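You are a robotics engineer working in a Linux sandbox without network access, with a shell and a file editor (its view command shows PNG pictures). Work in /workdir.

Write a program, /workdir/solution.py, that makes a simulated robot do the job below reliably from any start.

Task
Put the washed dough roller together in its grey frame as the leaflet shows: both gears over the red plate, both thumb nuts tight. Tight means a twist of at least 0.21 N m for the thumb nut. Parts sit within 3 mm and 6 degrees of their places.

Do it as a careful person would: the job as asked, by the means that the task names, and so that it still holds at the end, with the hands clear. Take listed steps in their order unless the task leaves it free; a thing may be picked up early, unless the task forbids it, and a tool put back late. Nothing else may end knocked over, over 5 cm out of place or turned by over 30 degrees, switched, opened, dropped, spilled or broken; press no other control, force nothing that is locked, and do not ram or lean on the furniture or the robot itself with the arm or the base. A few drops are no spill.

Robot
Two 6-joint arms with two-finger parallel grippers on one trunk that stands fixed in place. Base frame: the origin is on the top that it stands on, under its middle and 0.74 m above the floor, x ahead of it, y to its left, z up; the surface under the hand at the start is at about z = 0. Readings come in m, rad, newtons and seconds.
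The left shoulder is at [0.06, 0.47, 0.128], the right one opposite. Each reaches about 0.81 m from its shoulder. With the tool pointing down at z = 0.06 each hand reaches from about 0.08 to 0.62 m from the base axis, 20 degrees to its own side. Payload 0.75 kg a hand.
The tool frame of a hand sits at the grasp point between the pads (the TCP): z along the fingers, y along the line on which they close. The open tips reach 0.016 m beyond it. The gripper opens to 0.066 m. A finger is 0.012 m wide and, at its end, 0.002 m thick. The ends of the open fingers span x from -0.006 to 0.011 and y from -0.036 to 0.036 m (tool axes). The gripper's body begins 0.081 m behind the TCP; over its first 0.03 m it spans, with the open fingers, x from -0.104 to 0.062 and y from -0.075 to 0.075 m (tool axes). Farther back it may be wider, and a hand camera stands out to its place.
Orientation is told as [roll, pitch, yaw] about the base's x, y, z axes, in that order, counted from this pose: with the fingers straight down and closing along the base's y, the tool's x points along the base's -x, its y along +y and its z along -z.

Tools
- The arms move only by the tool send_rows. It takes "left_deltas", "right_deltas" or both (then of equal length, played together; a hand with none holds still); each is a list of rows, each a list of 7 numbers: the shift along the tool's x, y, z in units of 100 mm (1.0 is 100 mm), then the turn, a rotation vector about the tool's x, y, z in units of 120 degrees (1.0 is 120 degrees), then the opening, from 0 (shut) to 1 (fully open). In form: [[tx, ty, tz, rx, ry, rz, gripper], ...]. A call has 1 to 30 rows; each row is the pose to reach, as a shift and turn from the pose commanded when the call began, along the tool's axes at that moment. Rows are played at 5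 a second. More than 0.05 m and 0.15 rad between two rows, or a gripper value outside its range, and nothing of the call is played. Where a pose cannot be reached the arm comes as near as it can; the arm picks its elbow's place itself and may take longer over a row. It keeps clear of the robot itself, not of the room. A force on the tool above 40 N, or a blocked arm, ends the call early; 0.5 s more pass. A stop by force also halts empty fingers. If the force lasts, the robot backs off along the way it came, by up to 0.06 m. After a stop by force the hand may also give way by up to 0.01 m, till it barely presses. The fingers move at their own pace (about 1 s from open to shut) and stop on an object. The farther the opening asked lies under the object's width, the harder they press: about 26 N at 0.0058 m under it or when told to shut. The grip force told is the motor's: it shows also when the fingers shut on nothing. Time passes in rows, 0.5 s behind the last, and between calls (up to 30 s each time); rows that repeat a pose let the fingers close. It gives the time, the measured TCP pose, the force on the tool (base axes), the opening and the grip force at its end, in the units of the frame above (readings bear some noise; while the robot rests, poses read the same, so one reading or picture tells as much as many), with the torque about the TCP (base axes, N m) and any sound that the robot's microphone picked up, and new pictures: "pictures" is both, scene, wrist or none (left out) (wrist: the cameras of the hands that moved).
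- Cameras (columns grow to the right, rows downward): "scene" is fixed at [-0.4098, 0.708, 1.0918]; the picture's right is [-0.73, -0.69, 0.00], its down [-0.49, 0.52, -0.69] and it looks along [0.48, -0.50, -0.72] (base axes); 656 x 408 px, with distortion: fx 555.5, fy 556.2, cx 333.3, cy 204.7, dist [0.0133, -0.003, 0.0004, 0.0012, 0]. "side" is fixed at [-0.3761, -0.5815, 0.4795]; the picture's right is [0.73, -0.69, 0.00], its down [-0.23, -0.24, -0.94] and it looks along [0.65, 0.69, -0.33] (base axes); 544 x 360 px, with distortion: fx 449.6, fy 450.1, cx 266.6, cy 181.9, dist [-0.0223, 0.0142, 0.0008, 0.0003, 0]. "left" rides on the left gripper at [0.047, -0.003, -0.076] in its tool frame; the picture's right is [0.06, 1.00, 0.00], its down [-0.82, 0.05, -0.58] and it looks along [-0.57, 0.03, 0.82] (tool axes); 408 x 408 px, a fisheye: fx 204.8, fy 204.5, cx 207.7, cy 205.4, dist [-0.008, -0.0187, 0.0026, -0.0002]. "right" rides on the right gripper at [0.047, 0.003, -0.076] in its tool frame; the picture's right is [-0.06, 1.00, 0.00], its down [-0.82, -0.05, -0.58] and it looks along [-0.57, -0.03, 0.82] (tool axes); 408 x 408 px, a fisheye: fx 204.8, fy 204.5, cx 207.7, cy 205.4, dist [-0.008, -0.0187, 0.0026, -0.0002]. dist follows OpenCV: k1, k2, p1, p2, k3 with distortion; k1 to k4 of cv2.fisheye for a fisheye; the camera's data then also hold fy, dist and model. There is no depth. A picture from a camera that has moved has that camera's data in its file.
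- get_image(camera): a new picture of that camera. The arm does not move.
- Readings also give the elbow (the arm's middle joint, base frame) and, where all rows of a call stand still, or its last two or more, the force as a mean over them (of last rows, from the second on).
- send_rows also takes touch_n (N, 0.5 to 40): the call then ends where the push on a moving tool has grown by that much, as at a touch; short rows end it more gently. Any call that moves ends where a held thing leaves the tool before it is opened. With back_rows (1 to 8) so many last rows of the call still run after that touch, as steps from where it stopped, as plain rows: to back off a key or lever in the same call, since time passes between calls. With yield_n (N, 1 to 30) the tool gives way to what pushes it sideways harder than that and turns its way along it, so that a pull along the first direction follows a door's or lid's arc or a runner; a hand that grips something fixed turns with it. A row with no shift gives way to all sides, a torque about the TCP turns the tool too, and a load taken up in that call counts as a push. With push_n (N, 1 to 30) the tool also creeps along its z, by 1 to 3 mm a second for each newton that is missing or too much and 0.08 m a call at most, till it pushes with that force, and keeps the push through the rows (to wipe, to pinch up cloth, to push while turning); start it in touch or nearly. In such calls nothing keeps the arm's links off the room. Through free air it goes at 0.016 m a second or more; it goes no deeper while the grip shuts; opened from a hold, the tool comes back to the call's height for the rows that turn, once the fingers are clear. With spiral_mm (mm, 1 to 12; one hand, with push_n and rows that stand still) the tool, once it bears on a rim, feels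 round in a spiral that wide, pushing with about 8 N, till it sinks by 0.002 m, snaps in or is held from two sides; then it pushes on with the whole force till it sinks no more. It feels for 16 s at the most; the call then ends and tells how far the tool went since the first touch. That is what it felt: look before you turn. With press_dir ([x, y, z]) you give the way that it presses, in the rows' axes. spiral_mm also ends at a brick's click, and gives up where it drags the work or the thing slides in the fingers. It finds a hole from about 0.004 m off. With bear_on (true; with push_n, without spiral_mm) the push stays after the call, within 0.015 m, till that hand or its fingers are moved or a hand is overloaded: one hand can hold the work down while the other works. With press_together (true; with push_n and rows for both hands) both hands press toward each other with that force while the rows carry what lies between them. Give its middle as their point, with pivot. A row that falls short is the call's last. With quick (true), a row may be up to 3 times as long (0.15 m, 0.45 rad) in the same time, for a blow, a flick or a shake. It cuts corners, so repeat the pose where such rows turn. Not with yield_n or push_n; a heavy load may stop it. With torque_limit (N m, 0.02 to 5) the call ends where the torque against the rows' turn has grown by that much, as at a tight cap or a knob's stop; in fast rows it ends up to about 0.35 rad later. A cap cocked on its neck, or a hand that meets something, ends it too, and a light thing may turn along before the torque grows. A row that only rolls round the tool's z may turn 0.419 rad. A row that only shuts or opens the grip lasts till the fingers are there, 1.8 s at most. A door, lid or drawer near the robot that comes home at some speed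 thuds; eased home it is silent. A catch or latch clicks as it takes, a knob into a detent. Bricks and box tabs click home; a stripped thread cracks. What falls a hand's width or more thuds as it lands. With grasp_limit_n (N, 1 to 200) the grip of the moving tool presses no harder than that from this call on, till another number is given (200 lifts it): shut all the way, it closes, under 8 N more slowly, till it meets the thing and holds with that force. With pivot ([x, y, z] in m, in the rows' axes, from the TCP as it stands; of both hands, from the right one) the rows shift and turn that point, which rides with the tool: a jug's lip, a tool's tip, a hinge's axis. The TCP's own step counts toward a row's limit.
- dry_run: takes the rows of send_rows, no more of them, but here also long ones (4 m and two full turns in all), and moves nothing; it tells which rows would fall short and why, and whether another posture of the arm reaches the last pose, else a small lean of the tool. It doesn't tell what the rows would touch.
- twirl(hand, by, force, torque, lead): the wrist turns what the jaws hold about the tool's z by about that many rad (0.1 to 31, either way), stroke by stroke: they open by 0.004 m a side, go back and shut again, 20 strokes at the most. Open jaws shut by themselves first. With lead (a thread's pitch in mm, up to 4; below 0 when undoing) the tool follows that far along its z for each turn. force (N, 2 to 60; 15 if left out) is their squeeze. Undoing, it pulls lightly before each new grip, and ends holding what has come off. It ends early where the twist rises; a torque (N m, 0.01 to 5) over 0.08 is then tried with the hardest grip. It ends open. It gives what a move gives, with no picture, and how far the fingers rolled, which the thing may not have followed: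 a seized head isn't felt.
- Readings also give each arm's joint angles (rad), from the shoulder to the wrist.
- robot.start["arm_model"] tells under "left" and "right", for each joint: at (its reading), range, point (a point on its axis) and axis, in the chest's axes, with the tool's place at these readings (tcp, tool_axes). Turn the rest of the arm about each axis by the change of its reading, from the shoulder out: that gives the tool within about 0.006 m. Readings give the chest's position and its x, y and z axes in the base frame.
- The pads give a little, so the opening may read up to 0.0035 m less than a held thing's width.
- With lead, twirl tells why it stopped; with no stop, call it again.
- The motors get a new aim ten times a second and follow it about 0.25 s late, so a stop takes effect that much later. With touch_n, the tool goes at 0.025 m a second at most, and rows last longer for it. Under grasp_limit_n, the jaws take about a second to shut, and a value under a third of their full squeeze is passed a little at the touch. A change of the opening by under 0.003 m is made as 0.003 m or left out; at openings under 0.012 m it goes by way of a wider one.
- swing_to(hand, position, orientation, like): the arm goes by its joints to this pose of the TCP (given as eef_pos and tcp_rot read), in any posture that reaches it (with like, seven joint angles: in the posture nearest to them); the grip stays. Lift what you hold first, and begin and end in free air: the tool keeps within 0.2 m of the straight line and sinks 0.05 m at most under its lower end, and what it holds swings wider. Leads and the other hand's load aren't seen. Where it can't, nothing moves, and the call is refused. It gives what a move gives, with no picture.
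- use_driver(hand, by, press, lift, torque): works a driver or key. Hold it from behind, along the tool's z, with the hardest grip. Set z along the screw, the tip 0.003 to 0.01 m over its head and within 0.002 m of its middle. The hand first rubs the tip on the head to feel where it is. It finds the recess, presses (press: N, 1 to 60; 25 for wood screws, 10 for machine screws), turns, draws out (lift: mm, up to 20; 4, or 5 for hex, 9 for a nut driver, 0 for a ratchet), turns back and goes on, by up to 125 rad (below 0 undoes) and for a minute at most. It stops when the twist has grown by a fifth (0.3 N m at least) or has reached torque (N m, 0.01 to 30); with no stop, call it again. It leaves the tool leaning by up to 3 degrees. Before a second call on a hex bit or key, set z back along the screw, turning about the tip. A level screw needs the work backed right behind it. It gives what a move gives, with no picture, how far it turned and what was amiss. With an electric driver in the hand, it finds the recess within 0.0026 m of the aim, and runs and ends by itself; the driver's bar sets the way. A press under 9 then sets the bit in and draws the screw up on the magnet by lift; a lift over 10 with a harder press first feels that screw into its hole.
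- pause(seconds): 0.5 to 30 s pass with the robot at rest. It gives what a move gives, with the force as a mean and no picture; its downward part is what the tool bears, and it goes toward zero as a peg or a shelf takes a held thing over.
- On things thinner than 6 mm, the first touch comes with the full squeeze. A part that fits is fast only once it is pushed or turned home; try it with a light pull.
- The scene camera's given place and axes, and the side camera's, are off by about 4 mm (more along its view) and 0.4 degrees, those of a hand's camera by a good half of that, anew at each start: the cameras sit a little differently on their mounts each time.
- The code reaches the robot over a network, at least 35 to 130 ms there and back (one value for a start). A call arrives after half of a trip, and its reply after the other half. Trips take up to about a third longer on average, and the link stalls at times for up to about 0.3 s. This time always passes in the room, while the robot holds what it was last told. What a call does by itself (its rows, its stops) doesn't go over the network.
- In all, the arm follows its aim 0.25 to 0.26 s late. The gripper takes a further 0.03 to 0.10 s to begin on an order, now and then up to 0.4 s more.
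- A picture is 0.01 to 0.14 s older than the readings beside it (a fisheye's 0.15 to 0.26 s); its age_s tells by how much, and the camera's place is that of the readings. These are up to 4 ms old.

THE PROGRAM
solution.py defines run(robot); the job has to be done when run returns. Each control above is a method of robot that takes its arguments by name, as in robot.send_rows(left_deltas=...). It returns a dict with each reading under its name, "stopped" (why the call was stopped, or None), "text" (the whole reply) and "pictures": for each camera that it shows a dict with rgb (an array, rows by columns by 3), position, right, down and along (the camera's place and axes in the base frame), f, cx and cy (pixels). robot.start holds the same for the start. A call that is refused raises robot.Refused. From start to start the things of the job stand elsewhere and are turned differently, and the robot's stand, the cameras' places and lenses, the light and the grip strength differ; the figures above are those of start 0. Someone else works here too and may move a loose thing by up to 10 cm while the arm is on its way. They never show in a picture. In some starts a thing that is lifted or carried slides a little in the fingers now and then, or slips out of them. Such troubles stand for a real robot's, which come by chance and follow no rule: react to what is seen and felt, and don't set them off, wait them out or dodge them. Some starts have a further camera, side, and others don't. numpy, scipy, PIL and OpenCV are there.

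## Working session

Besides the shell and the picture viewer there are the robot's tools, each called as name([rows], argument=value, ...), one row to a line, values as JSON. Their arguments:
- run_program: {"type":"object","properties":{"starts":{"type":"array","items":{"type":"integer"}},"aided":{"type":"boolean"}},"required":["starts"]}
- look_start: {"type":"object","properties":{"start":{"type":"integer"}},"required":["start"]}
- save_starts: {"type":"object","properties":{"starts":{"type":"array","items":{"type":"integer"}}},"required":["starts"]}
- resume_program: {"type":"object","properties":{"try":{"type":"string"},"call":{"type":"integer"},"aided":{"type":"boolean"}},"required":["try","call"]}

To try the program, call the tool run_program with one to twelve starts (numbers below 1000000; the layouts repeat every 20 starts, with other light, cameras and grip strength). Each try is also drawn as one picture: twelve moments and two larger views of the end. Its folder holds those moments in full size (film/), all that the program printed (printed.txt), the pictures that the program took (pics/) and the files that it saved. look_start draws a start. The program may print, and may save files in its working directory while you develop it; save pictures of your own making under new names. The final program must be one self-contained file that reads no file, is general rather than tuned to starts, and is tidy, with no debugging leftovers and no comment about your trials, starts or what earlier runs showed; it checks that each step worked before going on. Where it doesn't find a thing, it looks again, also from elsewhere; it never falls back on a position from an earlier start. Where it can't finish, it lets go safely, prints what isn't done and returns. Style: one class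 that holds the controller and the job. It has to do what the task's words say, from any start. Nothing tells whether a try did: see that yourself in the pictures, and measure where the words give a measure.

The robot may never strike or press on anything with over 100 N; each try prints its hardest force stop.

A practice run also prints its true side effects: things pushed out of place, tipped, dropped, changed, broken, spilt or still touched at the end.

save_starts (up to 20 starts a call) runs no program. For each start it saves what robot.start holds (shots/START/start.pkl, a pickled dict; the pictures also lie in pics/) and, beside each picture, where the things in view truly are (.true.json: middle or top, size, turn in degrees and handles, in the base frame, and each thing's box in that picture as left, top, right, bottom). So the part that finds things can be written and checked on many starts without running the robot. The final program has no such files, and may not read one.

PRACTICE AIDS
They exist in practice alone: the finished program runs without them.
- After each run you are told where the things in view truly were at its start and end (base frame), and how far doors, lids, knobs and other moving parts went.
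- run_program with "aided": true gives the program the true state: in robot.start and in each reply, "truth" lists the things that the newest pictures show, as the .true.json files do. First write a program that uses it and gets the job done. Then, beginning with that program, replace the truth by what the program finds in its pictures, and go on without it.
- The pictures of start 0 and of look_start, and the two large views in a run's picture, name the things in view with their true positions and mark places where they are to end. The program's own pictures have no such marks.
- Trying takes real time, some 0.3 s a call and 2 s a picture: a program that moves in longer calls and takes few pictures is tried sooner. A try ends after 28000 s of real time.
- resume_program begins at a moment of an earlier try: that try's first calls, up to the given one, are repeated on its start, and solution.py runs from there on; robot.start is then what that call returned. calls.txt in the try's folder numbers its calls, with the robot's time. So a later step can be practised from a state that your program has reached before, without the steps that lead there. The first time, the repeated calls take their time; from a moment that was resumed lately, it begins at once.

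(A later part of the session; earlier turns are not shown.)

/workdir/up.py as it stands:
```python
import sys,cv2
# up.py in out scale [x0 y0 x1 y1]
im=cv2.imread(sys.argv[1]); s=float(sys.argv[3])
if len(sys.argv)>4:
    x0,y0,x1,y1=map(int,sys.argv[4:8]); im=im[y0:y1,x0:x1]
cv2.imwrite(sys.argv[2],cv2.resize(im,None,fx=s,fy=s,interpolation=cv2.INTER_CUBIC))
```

View /workdir/v/sc0.png

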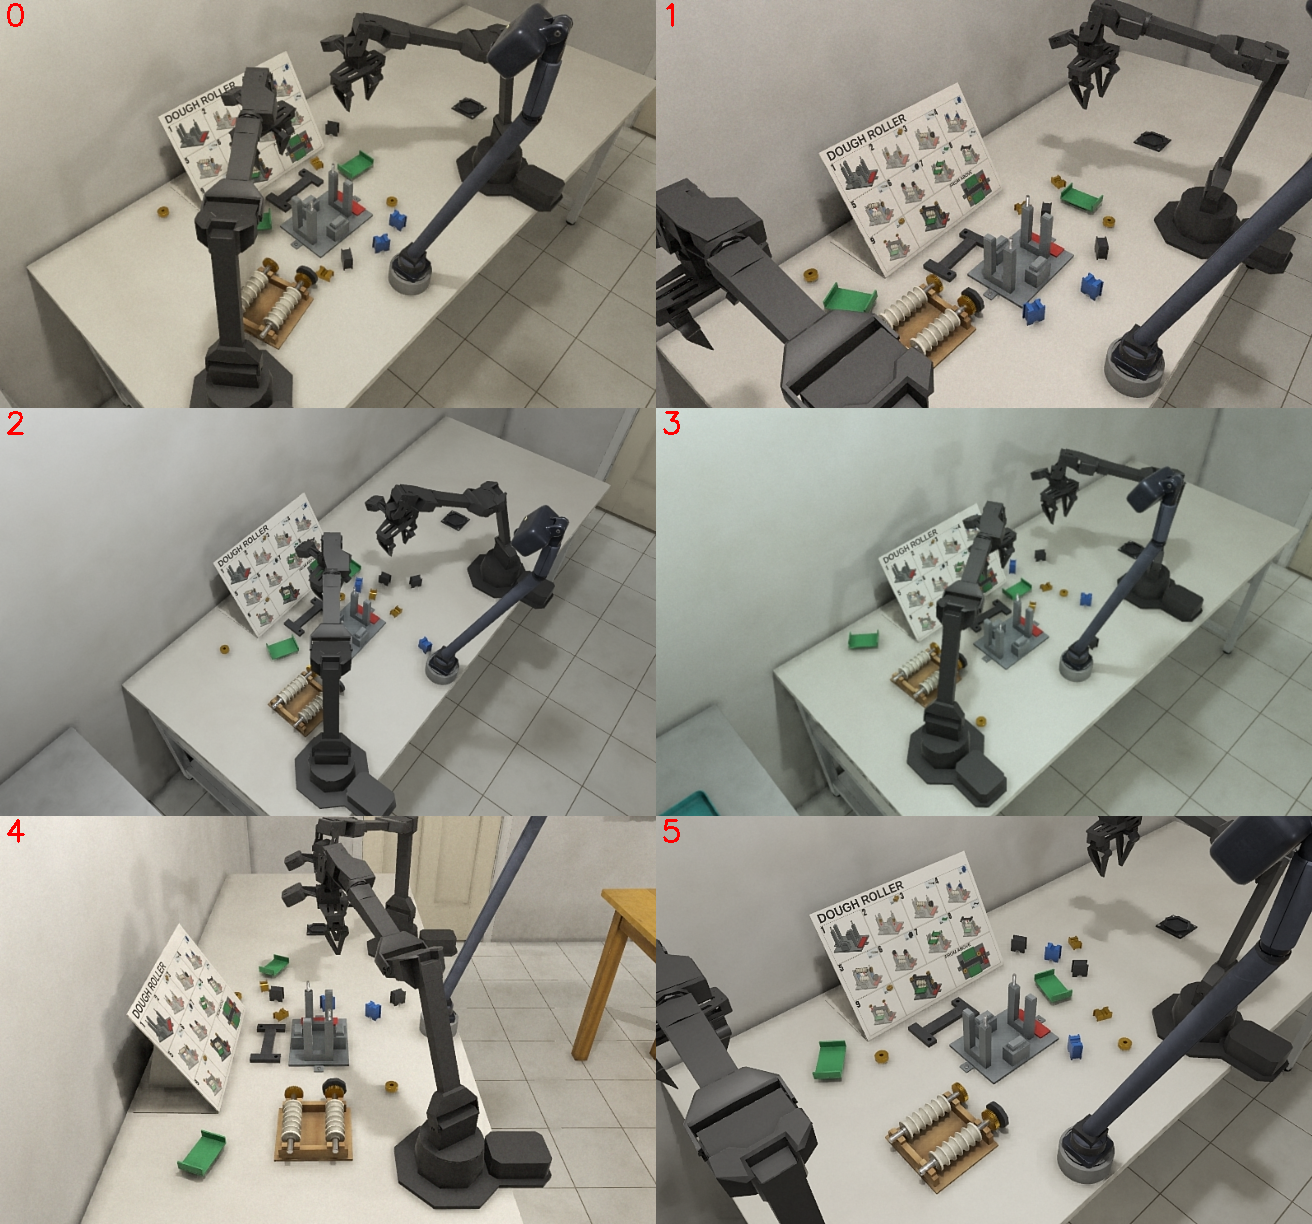

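View /workdir/v/sc6.png

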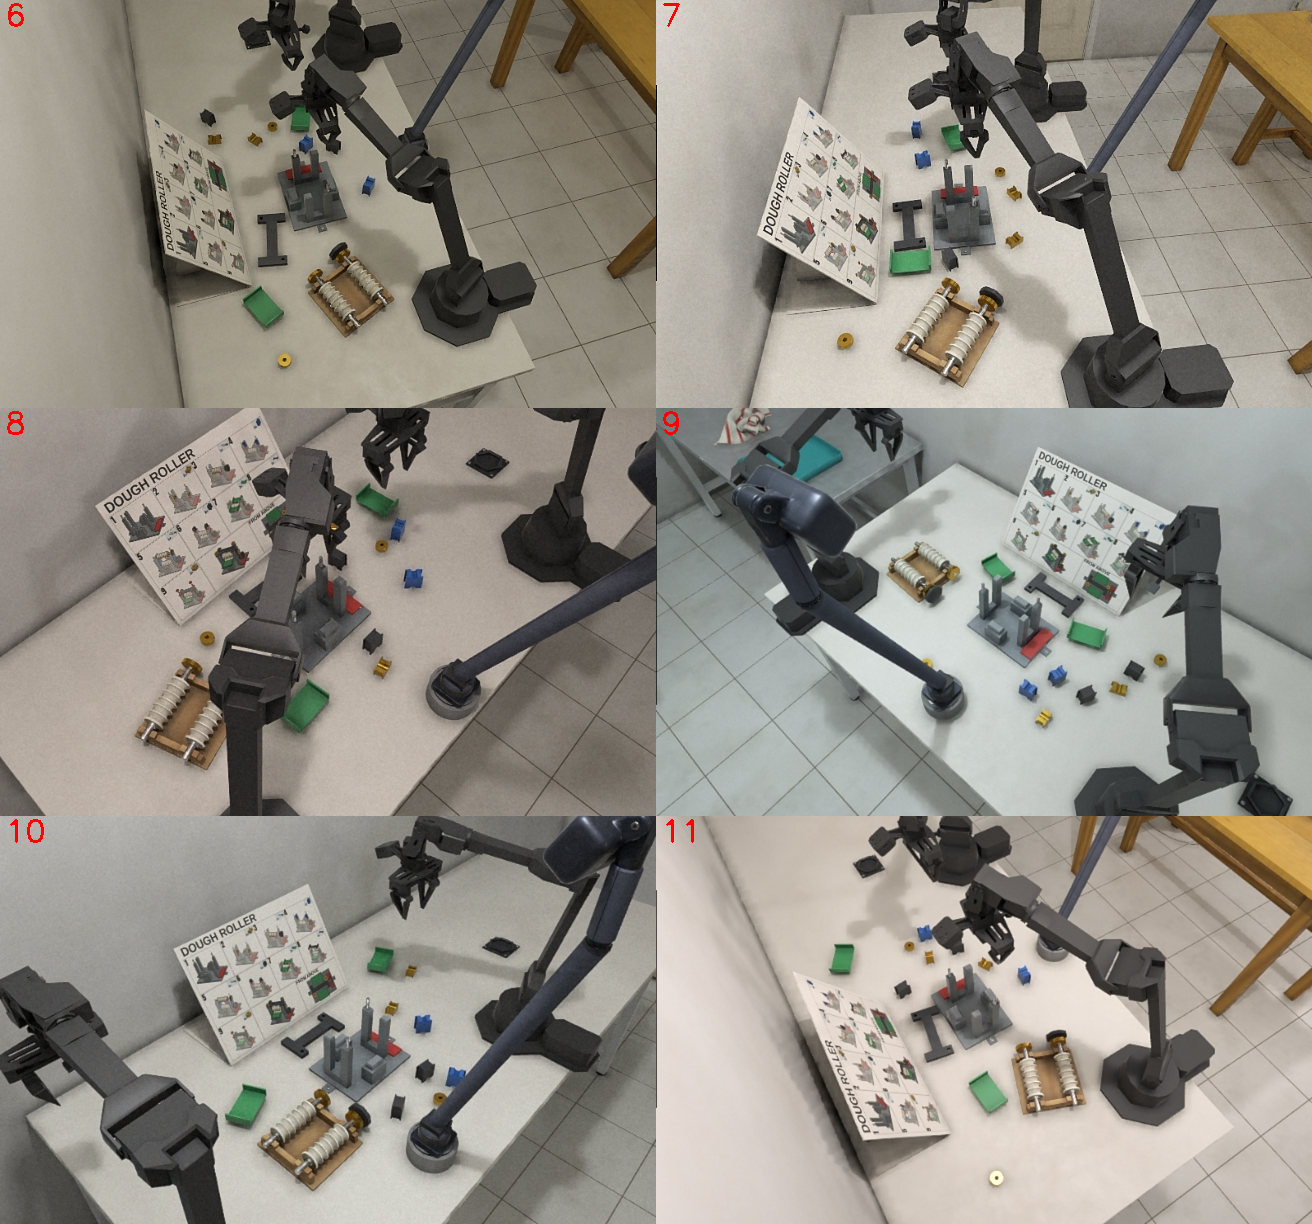

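View /workdir/v/sc12.png

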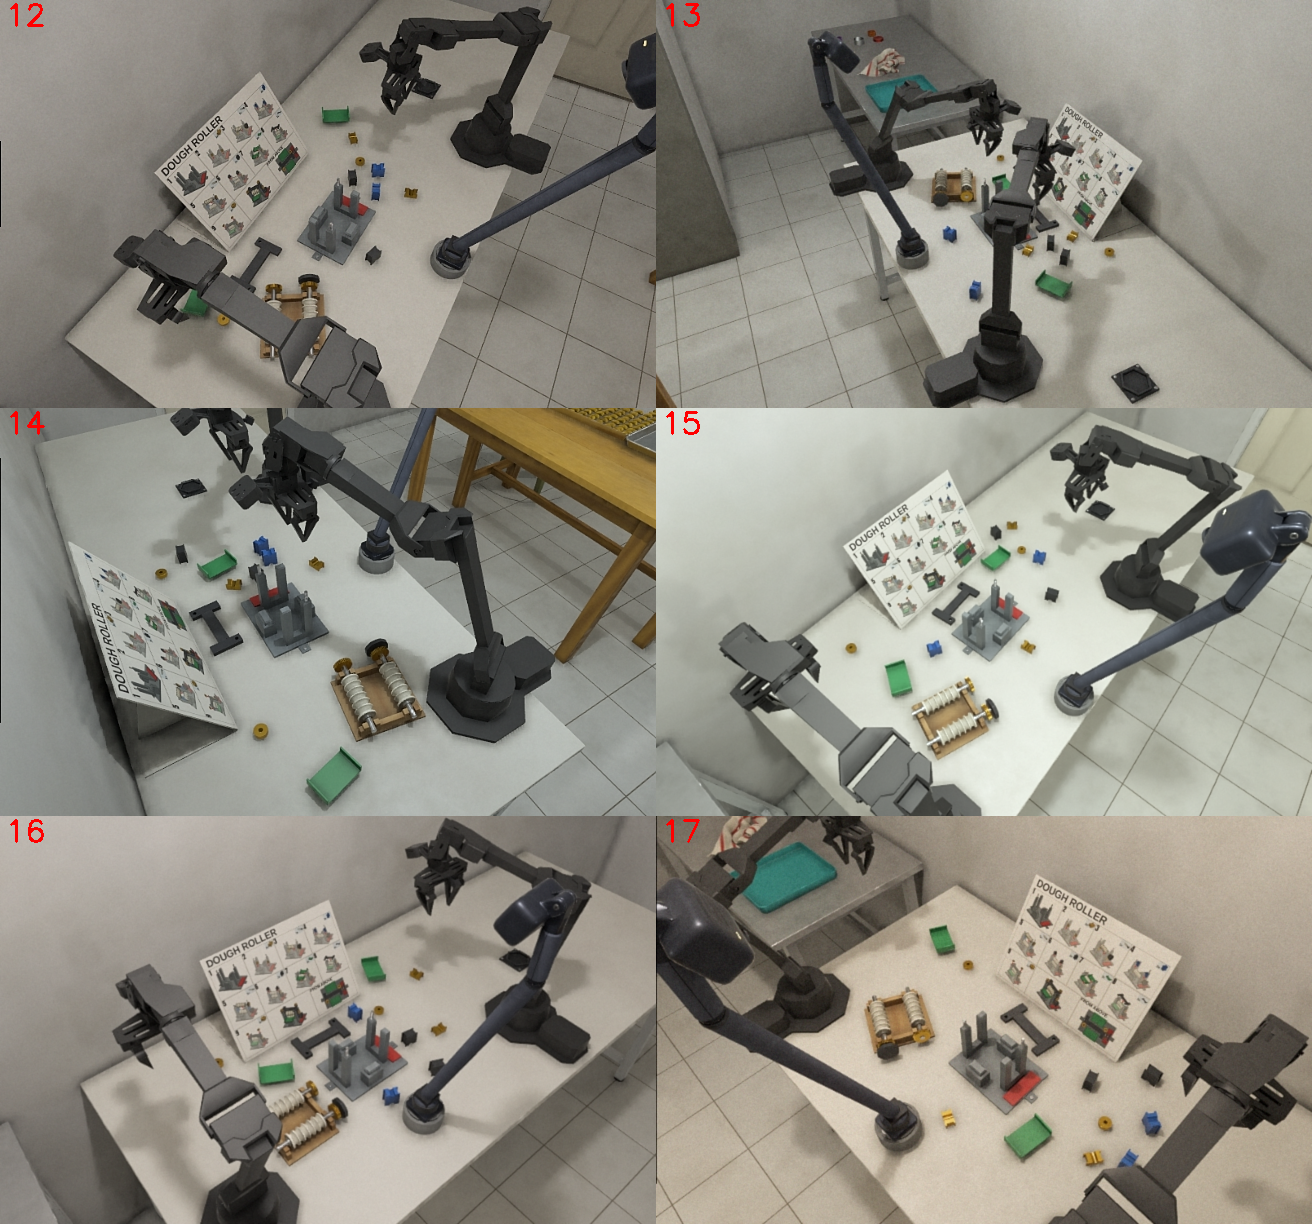

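```bash
cd /workdir; python3 - <<'E'
import json,glob,numpy as np,collections
D=collections.defaultdict(list)
for s in range(20):
    T={}
    for f in glob.glob(f'shots/{s}/pics/*.true.json'):
        for t in json.load(open(f))['things']:
            T[(t['name'],tuple(t['centre']))]=t
    for (n,c),t in sorted(T.items()):
        D[n].append((s,c[0],c[1],t['yaw'],t['tilt'],tuple(t['size'])))
    json.dump(list(T.values()),open(f'shots/{s}/all.json','w'))
for n,v in D.items():
    print(n,len(v),set(x[5] for x in v), set(x[4] for x in v))
    print('   ',' '.join(f'{s}:({x:.2f},{y:.2f},{a:.0f})' for s,x,y,a,_,_ in v))
E
```

```text
bridge bar 20 {(0.154, 0.076, 0.012)} {0}
    0:(0.41,-0.01,-87) 1:(0.45,-0.03,-86) 2:(0.47,0.10,87) 3:(0.36,0.03,-95) 4:(0.45,0.06,-92) 5:(0.46,-0.03,-89) 6:(0.46,0.16,-102) 7:(0.46,0.02,-87) 8:(0.47,0.06,-92) 9:(0.43,-0.01,-90) 10:(0.42,-0.09,-90) 11:(0.45,0.06,-101) 12:(0.45,0.28,-88) 13:(0.45,0.00,-91) 14:(0.48,-0.00,-87) 15:(0.46,-0.04,-86) 16:(0.36,0.03,-93) 17:(0.41,-0.02,81) 18:(0.47,-0.03,-90) 19:(0.47,0.02,-90)
dough chute 40 {(0.092, 0.056, 0.034)} {0}
    0:(0.35,-0.20,-93) 0:(0.40,0.15,-129) 1:(0.34,-0.37,3) 1:(0.52,0.22,25) 2:(0.44,0.26,62) 2:(0.48,-0.13,-96) 3:(0.37,-0.12,-94) 3:(0.54,0.40,51) 4:(0.47,-0.32,-117) 4:(0.55,0.45,69) 5:(0.37,-0.30,163) 5:(0.52,0.23,-38) 6:(0.28,-0.22,71) 6:(0.52,0.35,115) 7:(0.32,-0.30,-77) 7:(0.45,0.14,180) 8:(0.19,0.22,94) 8:(0.45,-0.30,-177) 9:(0.37,-0.16,-71) 9:(0.39,0.16,-104) 10:(0.35,0.18,-64) 10:(0.49,-0.44,-65) 11:(0.41,0.29,93) 11:(0.56,-0.28,58) 12:(0.52,0.42,-73) 12:(0.54,-0.32,-146) 13:(0.32,-0.31,119) 13:(0.42,0.19,88) 14:(0.40,-0.20,-169) 14:(0.42,0.47,14) 15:(0.40,0.26,-31) 15:(0.47,-0.26,86) 16:(0.34,0.21,61) 16:(0.48,-0.27,-27) 17:(0.19,-0.22,173) 17:(0.47,0.38,-117) 18:(0.34,-0.22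,178) 18:(0.44,-0.43,90) 19:(0.33,-0.30,124) 19:(0.49,0.30,-93)
dough roller leaflet 12 {(0.42, 0.193, 0.265)} {0}
    0:(0.58,0.01,-90) 2:(0.63,0.06,-90) 3:(0.52,0.07,-88) 4:(0.63,0.10,-91) 6:(0.63,0.07,-90) 7:(0.62,0.03,-90) 8:(0.63,0.05,-88) 10:(0.58,-0.09,-90) 11:(0.62,0.12,-92) 13:(0.63,0.02,-90) 14:(0.63,0.07,-90) 19:(0.63,0.02,-90)
handwheel roller 20 {(0.193, 0.056, 0.056)} {9}
    0:(0.14,0.27,-76) 1:(0.32,0.16,-91) 2:(0.21,0.35,-93) 3:(0.24,0.34,-86) 4:(0.28,0.37,-90) 5:(0.16,0.16,-89) 6:(0.27,0.35,-68) 7:(0.33,0.34,-126) 8:(0.30,0.35,-72) 9:(0.20,0.32,-94) 10:(0.15,0.14,-89) 11:(0.21,0.34,-112) 12:(0.24,0.32,-56) 13:(0.21,0.28,-114) 14:(0.20,0.36,-100) 15:(0.17,0.26,-111) 16:(0.14,0.25,-91) 17:(0.14,0.25,-116) 18:(0.18,0.25,-118) 19:(0.20,0.32,-109)
lower bearing block 40 {(0.023, 0.038, 0.018)} {0}
    0:(0.15,0.14,105) 0:(0.44,-0.13,74) 1:(0.43,-0.41,68) 1:(0.44,-0.26,-22) 2:(0.24,-0.10,-8) 2:(0.35,-0.11,27) 3:(0.28,-0.10,33) 3:(0.31,-0.21,159) 4:(0.43,-0.06,136) 4:(0.49,-0.22,-167) 5:(0.23,-0.33,158) 5:(0.46,-0.49,-113) 6:(0.43,-0.18,-144) 6:(0.55,-0.22,-103) 7:(0.17,-0.05,27) 7:(0.20,0.10,121) 8:(0.14,0.05,-167) 8:(0.47,-0.16,42) 9:(0.12,-0.21,95) 9:(0.30,-0.30,21) 10:(0.34,-0.30,-164) 10:(0.40,-0.47,-160) 11:(0.21,-0.05,-154) 11:(0.34,-0.16,160) 12:(0.18,-0.15,110) 12:(0.44,-0.26,43) 13:(0.33,-0.14,125) 13:(0.49,-0.15,-61) 14:(0.15,-0.07,-164) 14:(0.38,-0.11,56) 15:(0.19,-0.05,94) 15:(0.54,-0.43,-49) 16:(0.18,-0.24,-5) 16:(0.38,-0.36,101) 17:(0.09,-0.06,155) 17:(0.25,-0.35,-124) 18:(0.35,-0.36,95) 18:(0.41,-0.29,-140) 19:(0.20,0.07,-68) 19:(0.54,-0.31,65)
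middle bearing block 40 {(0.023, 0.038, 0.041)} {0}
    0:(0.11,-0.02,-29) 0:(0.13,-0.11,94) 1:(0.16,-0.12,82) 1:(0.21,0.01,-27) 2:(0.09,-0.04,-107) 2:(0.41,-0.11,-154) 3:(0.17,-0.26,127) 3:(0.47,-0.20,-140) 4:(0.17,-0.06,45) 4:(0.30,-0.11,111) 5:(0.19,-0.19,-125) 5:(0.46,-0.40,-66) 6:(0.16,0.08,-41) 6:(0.29,-0.11,128) 7:(0.41,-0.21,-71) 7:(0.43,-0.35,172) 8:(0.23,-0.17,134) 8:(0.35,-0.26,-160) 9:(0.15,-0.14,-176) 9:(0.22,-0.17,72) 10:(0.07,-0.19,-66) 10:(0.23,-0.29,-39) 11:(0.14,0.05,-8) 11:(0.31,-0.24,-100) 12:(0.27,-0.10,25) 12:(0.31,-0.17,124) 13:(0.11,-0.23,-46) 13:(0.14,0.03,-151) 14:(0.26,-0.21,109) 14:(0.26,-0.15,-100) 15:(0.36,-0.36,-73) 15:(0.39,0.13,-26) 16:(0.09,0.03,-26) 16:(0.37,-0.10,-87) 17:(0.29,-0.41,-86) 17:(0.40,-0.39,141) 18:(0.14,-0.05,-59) 18:(0.17,0.08,29) 19:(0.13,-0.14,-71) 19:(0.47,-0.15,56)
plain roller 20 {(0.176, 0.04, 0.04)} {9}
    0:(0.23,0.30,-76) 1:(0.41,0.17,-92) 2:(0.30,0.35,-93) 3:(0.33,0.35,-86) 4:(0.37,0.38,-90) 5:(0.25,0.17,-89) 6:(0.35,0.39,-68) 7:(0.41,0.29,-126) 8:(0.39,0.39,-72) 9:(0.29,0.32,-94) 10:(0.24,0.15,-89) 11:(0.30,0.32,-112) 12:(0.31,0.38,-56) 13:(0.30,0.25,-114) 14:(0.29,0.35,-100) 15:(0.26,0.23,-111) 16:(0.23,0.25,-91) 17:(0.23,0.22,-116) 18:(0.27,0.22,-118) 19:(0.28,0.30,-109)
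roller rest 19 {(0.15, 0.16, 0.039)} {0}
    0:(0.18,0.29,-76) 1:(0.36,0.18,-91) 2:(0.26,0.36,-93) 3:(0.29,0.35,-86) 4:(0.33,0.38,-90) 5:(0.21,0.17,-89) 6:(0.30,0.38,-68) 7:(0.37,0.33,-126) 8:(0.34,0.38,-72) 9:(0.25,0.33,-94) 11:(0.26,0.34,-112) 12:(0.27,0.36,-56) 13:(0.26,0.27,-114) 14:(0.25,0.37,-100) 15:(0.22,0.25,-111) 16:(0.18,0.26,-91) 17:(0.19,0.24,-116) 18:(0.23,0.24,-118) 19:(0.24,0.32,-109)
thumb nut 40 {(0.03, 0.03, 0.016)} {0}
    0:(0.19,-0.16,17) 0:(0.60,0.29,32) 1:(0.24,-0.34,150) 1:(0.65,0.22,-63) 2:(0.43,-0.03,71) 2:(0.58,0.38,162) 3:(0.06,0.34,-13) 3:(0.25,-0.23,80) 4:(0.15,0.24,-83) 4:(0.56,-0.16,-35) 5:(0.13,-0.29,-146) 5:(0.46,0.14,4) 6:(0.37,-0.21,-148) 6:(0.50,0.49,16) 7:(0.20,-0.14,66) 7:(0.58,0.32,82) 8:(0.35,-0.20,90) 8:(0.46,0.24,27) 9:(0.04,0.10,14) 9:(0.44,-0.34,-102) 10:(0.06,-0.12,-13) 10:(0.45,0.28,-143) 11:(0.37,-0.23,-90) 11:(0.50,0.47,-91) 12:(0.37,-0.18,-154) 12:(0.43,0.44,119) 13:(0.50,0.37,-127) 13:(0.55,-0.26,138) 14:(0.50,0.31,105) 14:(0.54,-0.25,11) 15:(0.43,-0.36,-133) 15:(0.59,0.28,38) 16:(0.34,-0.16,33) 16:(0.47,0.31,150) 17:(0.34,-0.32,-7) 17:(0.46,0.26,19) 18:(0.21,-0.28,157) 18:(0.39,0.20,-159) 19:(0.34,-0.15,-30) 19:(0.49,0.15,165)
upper bearing block 40 {(0.023, 0.038, 0.038)} {0}
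    0:(0.14,0.07,54) 0:(0.51,-0.27,116) 1:(0.20,-0.24,-141) 1:(0.37,-0.27,29) 2:(0.27,-0.25,-35) 2:(0.36,-0.19,-81) 3:(0.03,-0.12,81) 3:(0.44,-0.32,-35) 4:(0.10,-0.14,-59) 4:(0.45,-0.16,-102) 5:(0.37,-0.41,140) 5:(0.55,-0.36,-59) 6:(0.21,-0.08,46) 6:(0.55,-0.30,37) 7:(0.36,0.15,25) 7:(0.64,-0.25,36) 8:(0.19,0.02,-179) 8:(0.39,-0.10,97) 9:(0.23,-0.26,-116) 9:(0.36,-0.31,4) 10:(0.11,-0.04,26) 10:(0.13,-0.16,-7) 11:(0.25,-0.15,-101) 11:(0.45,-0.09,97) 12:(0.18,0.09,-17) 12:(0.36,-0.11,36) 13:(0.41,-0.15,-33) 13:(0.41,-0.23,-47) 14:(0.32,-0.11,14) 14:(0.47,-0.29,166) 15:(0.24,-0.25,107) 15:(0.55,-0.36,-111) 16:(0.08,-0.13,-24) 16:(0.20,-0.15,171) 17:(0.39,-0.23,105) 17:(0.51,-0.33,180) 18:(0.42,0.09,133) 18:(0.54,-0.41,-167) 19:(0.41,-0.18,82) 19:(0.50,-0.22,30)
```

look_start(start=5)

```text
clock: 0.0
left_eef_pos: [0.3966, 0.4692, 0.2801]
left_tcp_rot: [0.002, 0.012, 0.0]
left_ft_force: [0.6, -1.1, 0.9]
left_torque: [0.01, 0.02, 0.0]
left_gripper_width: 0.0659
left_finger_force: 0.0
left_joint angles: [0.003, -0.054, 0.0, 1.461, -0.002, 1.747, 0.002]
left_elbow: [0.103, 0.4698, 0.4309]
right_eef_pos: [0.3758, -0.4691, 0.2844]
right_tcp_rot: [0.0, 0.007, -0.003]
right_ft_force: [1.1, -0.2, 0.0]
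right_torque: [0.03, 0.0, -0.01]
right_gripper_width: 0.0659
right_finger_force: 0.1
right_joint angles: [0.003, -0.124, 0.0, 1.524, 0.0, 1.751, 0.005]
right_elbow: [0.0818, -0.4701, 0.4329]
chest position: [-0.0001, 0.0, 0.128]
chest axes: [[1.0, -0.0002, 0.0], [0.0002, 1.0, 0.0], [0.0, 0.0, 1.0]]
pictures: runs/002_start5/pics/000_scene.png, runs/002_start5/pics/000_right.png, runs/002_start5/pics/000_left.png, runs/002_start5/pics/000_side.png
```

View /workdir/runs/002_start5/pics/000_scene.png

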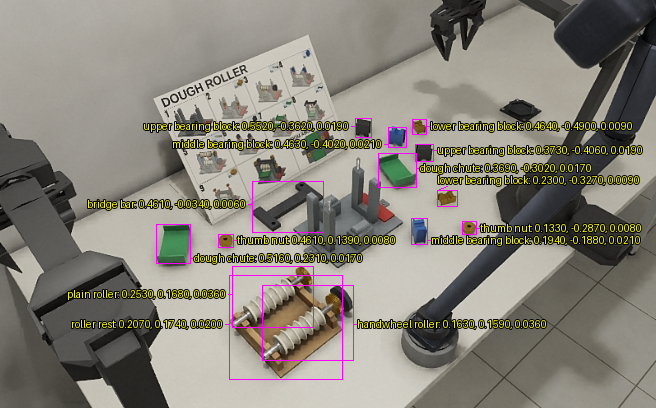

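```bash
cd /workdir; python3 up.py shots/5/pics/000_scene.png v/a.png 4.5 140 20 440 300; python3 up.py shots/1/pics/000_scene.png v/b.png 4.5 150 70 450 340
```

```text
(no output)
```

View /workdir/v/a.png

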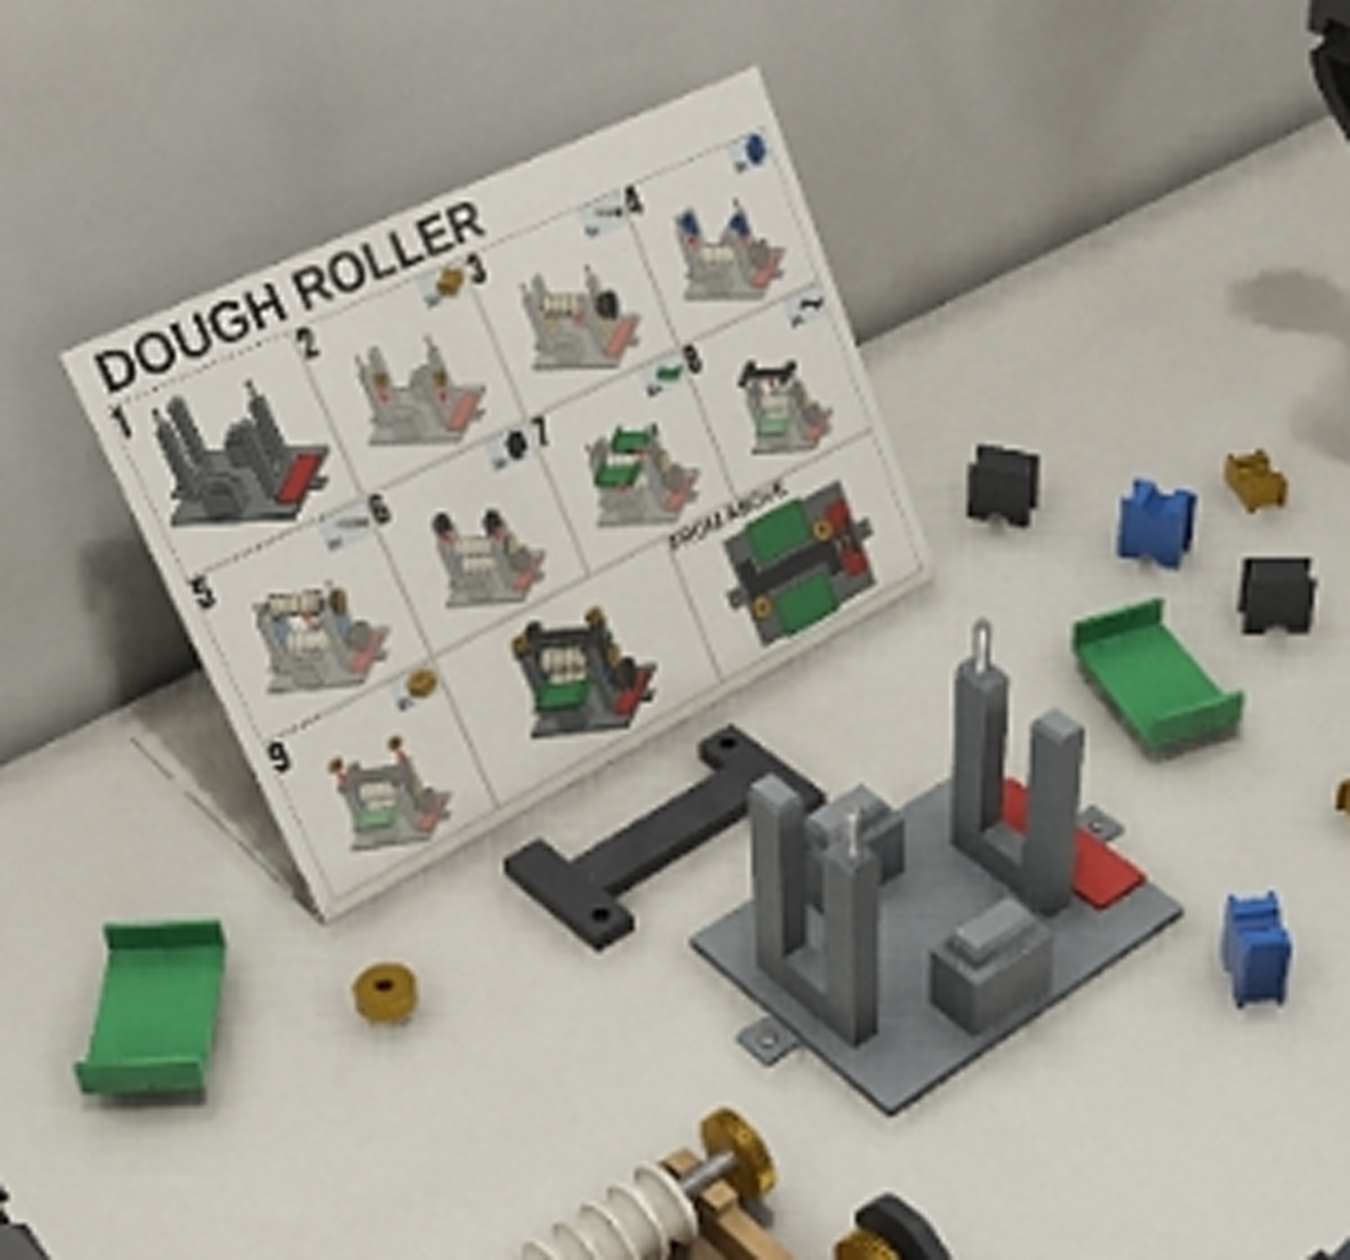

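```bash
cd /workdir; mkdir -p dev; cat > dev/geo.py <<'E'
import numpy as np, cv2, pickle, json
from scipy.spatial.transform import Rotation as Rot
def camT(p):
    T=np.eye(4); R=np.array([p['right'],p['down'],p['along']]).T
    u,_,v=np.linalg.svd(R); T[:3,:3]=u@v; T[:3,3]=p['position']; return T
def proj_c(p,X):
    X=np.atleast_2d(X); d=np.asarray(p['dist'],float)
    if p['model']=='fisheye':
        r=np.hypot(X[:,0],X[:,1])+1e-12; t=np.arctan2(r,X[:,2]); t2=t*t
        td=t*(1+t2*(d[0]+t2*(d[1]+t2*(d[2]+t2*d[3]))))
        x,y=X[:,0]*td/r,X[:,1]*td/r
    else:
        a,b=X[:,0]/X[:,2],X[:,1]/X[:,2]; r2=a*a+b*b; k=1+r2*(d[0]+r2*(d[1]+r2*d[4]))
        x=a*k+2*d[2]*a*b+d[3]*(r2+2*a*a); y=b*k+d[2]*(r2+2*b*b)+2*d[3]*a*b
    return np.c_[p['f']*x+p['cx'],p['fy']*y+p['cy']]
def proj(p,X,T=None):
    T=camT(p) if T is None else T
    return proj_c(p,(np.atleast_2d(X)-T[:3,3])@T[:3,:3])
def ray_c(p,uv):
    uv=np.atleast_2d(uv).astype(float); d=np.asarray(p['dist'],float)
    x=(uv[:,0]-p['cx'])/p['f']; y=(uv[:,1]-p['cy'])/p['fy']
    if p['model']=='fisheye':
        td=np.hypot(x,y)+1e-12; t=td.copy()
        for _ in range(12):
            t2=t*t; t=td/(1+t2*(d[0]+t2*(d[1]+t2*(d[2]+t2*d[3]))))
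        return np.c_[np.sin(t)*x/td,np.sin(t)*y/td,np.cos(t)]
    K=np.array([[p['f'],0,p['cx']],[0,p['fy'],p['cy']],[0,0,1]])
    n=cv2.undistortPoints(uv[:,None],K,d)[:,0]; r=np.c_[n,np.ones(len(n))]
    return r/np.linalg.norm(r,axis=1)[:,None]
def ray(p,uv,T=None):
    T=camT(p) if T is None else T
    return T[:3,3],ray_c(p,uv)@T[:3,:3].T
def tri(obs):
    A=np.zeros((3,3));b=np.zeros(3)
    for o,d in obs:
        d=d.ravel(); M=np.eye(3)-np.outer(d,d); A+=M; b+=M@o
    return np.linalg.solve(A,b)
def onz(p,uv,z,T=None):
    o,d=ray(p,uv,T); return o+d*((z-o[2])/d[:,2])[:,None]
E
python3 - <<'E'
import sys; sys.path.insert(0,'dev')
from geo import *
s=pickle.load(open('shots/0/start.pkl','rb')); P=s['pictures']
a=lambda u,v:((u+.5)/4-.5+140,(v+.5)/4-.5+40); b=lambda u,v:((u+.5)/3.5-.5+130,(v+.5)/3.5-.5+90)
for n,pa,pb in [('stud red',(772,495),(690,378)),('stud other',(688,643),(469,345)),('post red',(834,568),(627,446)),('post other',(624,632),(531,365)),('corner',(930,700),(632,703)),('corner2',(724,865),(398,577))]:
    print(n,tri([ray(P['scene'],a(*pa)),ray(P['side'],b(*pb))]).round(4))
E
```

```text
stud red [ 0.304  -0.0467  0.1545]
stud other [0.249  0.0819 0.1549]
post red [ 0.2501 -0.0466  0.1272]
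post other [0.3042 0.0831 0.127 ]
corner [ 0.2045 -0.0959  0.0022]
corner2 [0.2041 0.1003 0.0039]
```

```bash
cd /workdir; cat > dev/kin.py <<'E'
import numpy as np
from scipy.spatial.transform import Rotation as Rot
R0=np.diag([-1.,1,-1])
def rpy2R(r): return Rot.from_euler('xyz',r).as_matrix()@R0
def R2rpy(R): return Rot.from_matrix(R@R0).as_euler('xyz')
def mk(R,p):
    T=np.eye(4);T[:3,:3]=R;T[:3,3]=p;return T
def inv(T): return mk(T[:3,:3].T,-T[:3,:3].T@T[:3,3])
def pose(r,h): return mk(rpy2R(r[h+'_tcp_rot']),r[h+'_eef_pos'])
J=[0,1,3,4,5,6]
class Kin:
    def __init__(s,start,h):
        m=start['arm_model'][h]; c=np.array(start['chest position'])
        s.at=np.array(m['at'])[J]; s.rng=np.array(m['range'])[J]; s.pt=np.array(m['point'])[J]+c; ax=np.array(m['axis'])[J]; s.ax=ax/np.linalg.norm(ax,axis=1)[:,None]
        u,_,v=np.linalg.svd(np.array(m['tool_axes']).T); s.T0=mk(u@v,np.array(m['tcp'])+c)
    def fk(s,q,jac=False):
        T=np.eye(4);P=[];A=[]
        for i in range(6):
            P.append(T[:3,:3]@s.pt[i]+T[:3,3]);A.append(T[:3,:3]@s.ax[i])
            R=Rot.from_rotvec(s.ax[i]*(q[i]-s.at[i])).as_matrix(); T=T@mk(R,s.pt[i]-R@s.pt[i])
        T=T@s.T0
        if jac:
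            P=np.array(P);A=np.array(A); return T,np.vstack([np.cross(A,T[:3,3]-P).T,A.T])
        return T
    def ik(s,T,q=None):
        q=s.at.copy() if q is None else q.copy()
        for _ in range(60):
            C,Jm=s.fk(q,True); e=np.r_[T[:3,3]-C[:3,3],Rot.from_matrix(T[:3,:3]@C[:3,:3].T).as_rotvec()]
            if np.abs(e).max()<1e-5: return q
            d=np.linalg.solve(Jm.T@Jm+1e-4*np.eye(6),Jm.T@e); d*=min(1,0.4/np.abs(d).max()); q=np.clip(q+d,s.rng[:,0],s.rng[:,1])
        return None
E
cat > dev/explib.py <<'E'
import numpy as np, pickle, time, os
from scipy.spatial.transform import Rotation as Rot
R0=np.diag([-1.,1,-1])
def rpy2R(r): return Rot.from_euler('xyz',r).as_matrix()@R0
def R2rpy(R): return Rot.from_matrix(R@R0).as_euler('xyz')
def mk(R,p):
    T=np.eye(4);T[:3,:3]=R;T[:3,3]=p;return T
def inv(T): return mk(T[:3,:3].T,-T[:3,:3].T@T[:3,3])
def pose(r,h): return mk(rpy2R(r[h+'_tcp_rot']),r[h+'_eef_pos'])
def P(x,y,z,yaw=0,pitch=0,roll=0):
    return mk(rpy2R(np.radians([roll,pitch,yaw])),[x,y,z])
class Dev:
    def __init__(s,robot):
        s.r=robot; s.log=[('start',{},robot.start)]; s.last=robot.start
        s.cmd={h:pose(robot.start,h) for h in('left','right')}; s.g={'left':1.,'right':1.}
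    def call(s,name,tag='',**k):
        t=time.time()
        try: r=getattr(s.r,name)(**k)
        except s.r.Refused as e:
            print('REFUSED',name,tag,e); return None
        s.log.append((name,dict(k,tag=tag,cmd={h:T.copy() for h,T in s.cmd.items()}),r)); 
        if 'left_eef_pos' in r: s.last=r
        if r.get('stopped'): print('STOP',name,tag,r['stopped'])
        return r
    def swing(s,h,T,tag=''):
        old=s.cmd[h]; s.cmd[h]=T
        r=s.call('swing_to',tag,hand=h,position=T[:3,3].tolist(),orientation=R2rpy(T[:3,:3]).tolist())
        if r is None: s.cmd[h]=old
        return r
    def move(s,h,T,g=None,step=0.03,ang=0.12,hold=0,tag='',**k):
        if g is not None: s.g[h]=g
        D=inv(s.cmd[h])@T; rv=Rot.from_matrix(D[:3,:3]).as_rotvec()
        n=int(max(1,np.ceil(np.linalg.norm(D[:3,3])/step),np.ceil(np.linalg.norm(rv)/ang)))
        n=min(n,30-hold)
        rows=[list(D[:3,3]*10*f)+list(rv*f/np.radians(120))+[s.g[h]] for f in list(np.arange(1,n+1)/n)+[1]*hold]
        old=s.cmd[h]; s.cmd[h]=T
        r=s.call('send_rows',tag,**{h+'_deltas':[[float(v) for v in x] for x in rows]},**k)
        if r is None: s.cmd[h]=old
        return r
    def err(s,h):
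        M=pose(s.last,h); C=s.cmd[h]
        return np.round(np.r_[(M[:3,3]-C[:3,3])*1000,np.degrees(Rot.from_matrix(M[:3,:3]@C[:3,:3].T).as_rotvec())],2)
    def pic(s,c,tag=''): return s.call('get_image',tag,camera=c)
    def save(s):
        pickle.dump([(n,k,dict(r)) for n,k,r in s.log],open('log.pkl','wb'))
E
cat > dev/e1.py <<'E'
def run(robot):
    d=Dev(robot)
    print(os.getcwd(), os.listdir('.'), os.path.exists('/workdir/dev'), dir(robot))
    try:
        d.swing('left',P(0.33,0.45,0.30)); print(d.last['text'])
        cx,cy=0.277,0.018
        V=[(cx+.03,cy-.02,.20,0,0),(cx+.03,cy-.065,.18,0,0),(cx+.03,cy+.05,.18,0,0),(cx-.05,cy,.19,0,-15),(cx-.13,cy-.05,.13,20,-25),(cx-.09,cy-.12,.14,45,-20),
           (cx,cy-.15,.13,90,-25),(cx,cy-.16,.08,90,-45),(cx,cy-.10,.18,90,0),(cx,cy-.03,.18,90,0),(cx,cy+.03,.18,90,0),(cx+.08,cy-.12,.16,130,-10),
           (cx+.11,cy,.2,0,0),(cx+.14,cy+.09,.24,0,-10),(cx+.14,cy-.08,.24,0,-10),(cx+.13,cy-.08,.16,0,-25),(cx+.13,cy+.08,.17,0,-25)]
        for i,v in enumerate(V):
            T=P(*v)
            up=d.cmd['right'].copy(); up[2,3]=max(up[2,3],.22); d.move('right',up)
            up=T.copy(); up[2,3]=max(up[2,3],.22)
            d.move('right',up); r=d.move('right',T,hold=2)
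            print(i,v,d.err('right'),d.last['right_ft_force'],d.last['clock'])
            r=d.pic('right',f'R{i}')
            if i==0: print(r['text'],r.keys())
        up=d.cmd['right'].copy(); up[2,3]=.28; d.move('right',up)
        d.move('right',P(.33,-.4,.3))
        V=[(cx+.03,cy+.065,.18,0,0),(cx-.09,cy+.14,.14,-45,-20),(cx,cy+.16,.13,-90,-25),(cx,cy+.10,.18,-90,0),(cx,cy+.03,.18,-90,0),(cx+.08,cy+.12,.16,-130,-10),
           (.20,.27,.11,14,0),(.27,.28,.11,14,0),(.19,.25,.11,-76,0),(.19,.17,.11,-76,0),(.19,.14,.08,0,0),(.19,.075,.09,0,0),(.42,.15,.09,0,0),(.42,.02,.11,0,0)]
        for i,v in enumerate(V):
            T=P(*v)
            up=d.cmd['left'].copy(); up[2,3]=max(up[2,3],.22); d.move('left',up)
            up=T.copy(); up[2,3]=max(up[2,3],.22)
            d.move('left',up); r=d.move('left',T,hold=2)
            print(i,v,d.err('left'),d.last['left_ft_force'],d.last['clock'])
            r=d.pic('left',f'L{i}')
        up=d.cmd['left'].copy(); up[2,3]=.28; d.move('left',up)
    finally: d.save()
E
cat dev/explib.py dev/e1.py > solution.py
```

```text
(no output)
```

run_program(starts=[0], aided=true)

```text
start 0: the program ran to its end; ended at 164 s after 128 calls; force stops 0; side effects: none; picture: runs/003_start0/film.png
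truly, at the start (base frame, m): lower bearing block middle [0.151, 0.135, 0.009], turned 105.0 degrees; lower bearing block middle [0.443, -0.132, 0.009], turned 74.0 degrees; middle bearing block middle [0.109, -0.023, 0.021], turned -29.0 degrees; middle bearing block middle [0.127, -0.113, 0.021], turned 94.0 degrees; upper bearing block middle [0.138, 0.071, 0.019], turned 54.0 degrees; upper bearing block middle [0.512, -0.27, 0.019], turned 116.0 degrees; handwheel roller middle [0.142, 0.269, 0.036], turned -76.0 degrees; plain roller middle [0.227, 0.299, 0.036], turned -76.0 degrees; dough chute middle [0.396, 0.149, 0.017], turned -129.0 degrees; dough chute middle [0.35, -0.195, 0.017], turned -93.0 degrees; bridge bar middle [0.412, -0.015, 0.006], turned -87.0 degrees; thumb nut middle [0.599, 0.288, 0.008], turned 32.0 degrees; thumb nut middle [0.188, -0.162, 0.008], turned 17.0 degrees; dough roller leaflet middle [0.577, 0.006, 0.133], turned -90.0 degrees; roller rest middle [0.181, 0.294, 0.02], turned -76.0 degrees
truly, at the end (base frame, m): lower bearing block middle [0.151, 0.135, 0.009], turned 105.0 degrees; lower bearing block middle [0.443, -0.132, 0.009], turned 74.0 degrees; middle bearing block middle [0.109, -0.023, 0.021], turned -29.0 degrees; middle bearing block middle [0.127, -0.113, 0.021], turned 94.0 degrees; upper bearing block middle [0.138, 0.071, 0.019], turned 54.0 degrees; upper bearing block middle [0.512, -0.27, 0.019], turned 116.0 degrees; handwheel roller middle [0.142, 0.269, 0.036], turned -76.0 degrees; plain roller middle [0.227, 0.299, 0.036], turned -76.0 degrees; dough chute middle [0.396, 0.149, 0.017], turned -129.0 degrees; dough chute middle [0.35, -0.195, 0.017], turned -93.0 degrees; bridge bar middle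 [0.412, -0.015, 0.006], turned -87.0 degrees; thumb nut middle [0.599, 0.288, 0.008], turned 32.0 degrees; thumb nut middle [0.188, -0.162, 0.008], turned 17.0 degrees; dough roller leaflet middle [0.577, 0.006, 0.133], turned -90.0 degrees; roller rest middle [0.181, 0.294, 0.02], turned -76.0 degrees
277, -0.14200000000000002, 0.08, 90, -45) [  2.2  -66.7    1.4    0.79  -0.68   0.41] [1.8, -0.5, 6.9] 36.5
8 (0.277, -0.082, 0.18, 90, 0) [ -0.1  -68.7    5.     0.8   -0.63  -0.11] [1.4, 1.5, 6.6] 41.9
9 (0.277, -0.012, 0.18, 90, 0) [ -2.3  -69.2    2.     0.4   -0.4    0.18] [1.3, 4.6, 6.2] 45.9
10 (0.277, 0.048, 0.18, 90, 0) [ -1.6  -69.   -12.8   -1.2    0.28   0.18] [8.5, 17.3, 5.6] 49.9
11 (0.35700000000000004, -0.102, 0.16, 130, -10) [ 4.00e-01 -6.69e+01 -4.30e+00  1.40e-01 -3.00e-02 -2.00e-02] [5.6, 5.0, 5.3] 54.8
12 (0.387, 0.018, 0.2, 0, 0) [  1.9  -66.1  -20.6   -1.43   1.32   0.19] [19.6, 24.8, 8.6] 62.1
13 (0.41700000000000004, 0.108, 0.24, 0, -10) [ -29.2  -158.1   -20.7     0.49    9.83    0.33] [0.4, 0.7, 3.0] 65.4
14 (0.41700000000000004, -0.062, 0.24, 0, -10) [-2.690e+01 -1.523e+02 -3.470e+01 -5.100e-01  1.092e+01 -4.000e-02] [14.4, 11.9, 5.3] 69.7
15 (0.40700000000000003, -0.062, 0.16, 0, -25) [-4.210e+01 -1.587e+02 -2.360e+01  3.200e-01  1.010e+01  1.200e-01] [6.0, 4.8, 4.1] 73.7
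16 (0.40700000000000003, 0.098, 0.17, 0, -25) [-4.020e+01 -1.576e+02 -2.100e+01 -6.000e-02  9.990e+00  9.000e-02] [5.6, 7.4, 4.4] 78.4
0 (0.30700000000000005, 0.083, 0.18, 0, 0) [ 0.8   0.5  -7.4   0.8   0.51 -0.12] [5.3, -7.7, 5.6] 89.6
1 (0.18700000000000003, 0.158, 0.14, -45, -20) [-1.9   0.9   1.    0.28  0.13 -0.17] [-0.1, -1.4, 6.4] 94.8
2 (0.277, 0.178, 0.13, -90, -25) [ 0.8   1.7   1.    0.19  0.1  -0.06] [-2.7, -0.1, 2.4] 99.9
3 (0.277, 0.11800000000000001, 0.18, -90, 0) [0.7  0.7  0.9  0.17 0.11 0.1 ] [2.8, -3.2, 7.1] 104.6
4 (0.277, 0.048, 0.18, -90, 0) [-0.1   0.8  -6.3   0.8   0.4   0.11] [4.3, -8.1, 5.4] 108.6
5 (0.35700000000000004, 0.13799999999999998, 0.16, -130, -10) [  1.2   -2.   -10.2    1.34   0.94  -0.05] [8.7, -8.9, 5.1] 113.5
6 (0.2, 0.27, 0.11, 14, 0) [ 0.    1.5   0.1   0.06  0.25 -0.02] [0.4, -1.5, 6.6] 121.9
7 (0.27, 0.28, 0.11, 14, 0) [-0.5   2.    1.2   0.11  0.03 -0.02] [1.3, -1.8, 6.7] 126.6
8 (0.19, 0.25, 0.11, -76, 0) [ 0.7  -0.1  -0.4   0.14 -0.08  0.08] [-0.6, -3.9, 6.1] 133.7
9 (0.19, 0.17, 0.11, -76, 0) [-0.8   0.   -0.4   0.31 -0.04 -0.09] [0.9, -2.8, 6.4] 138.4
10 (0.19, 0.14, 0.08, 0, 0) [-0.2  -2.9  -0.7   0.11 -0.   -0.29] [1.1, -3.6, 5.4] 145.2
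11 (0.19, 0.075, 0.09, 0, 0) [ 0.5  -2.1   0.8   0.4   0.11 -0.11] [1.7, -2.9, 6.5] 150.5
12 (0.42, 0.15, 0.09, 0, 0) [-1.6   3.2  -2.8   0.4   0.34 -0.12] [2.9, -4.1, 4.7] 156.9
13 (0.42, 0.02, 0.11, 0, 0) [ -1.1   63.   -21.1    2.01   1.72  -0.14] [18.1, -18.9, 2.8] 162.0
```

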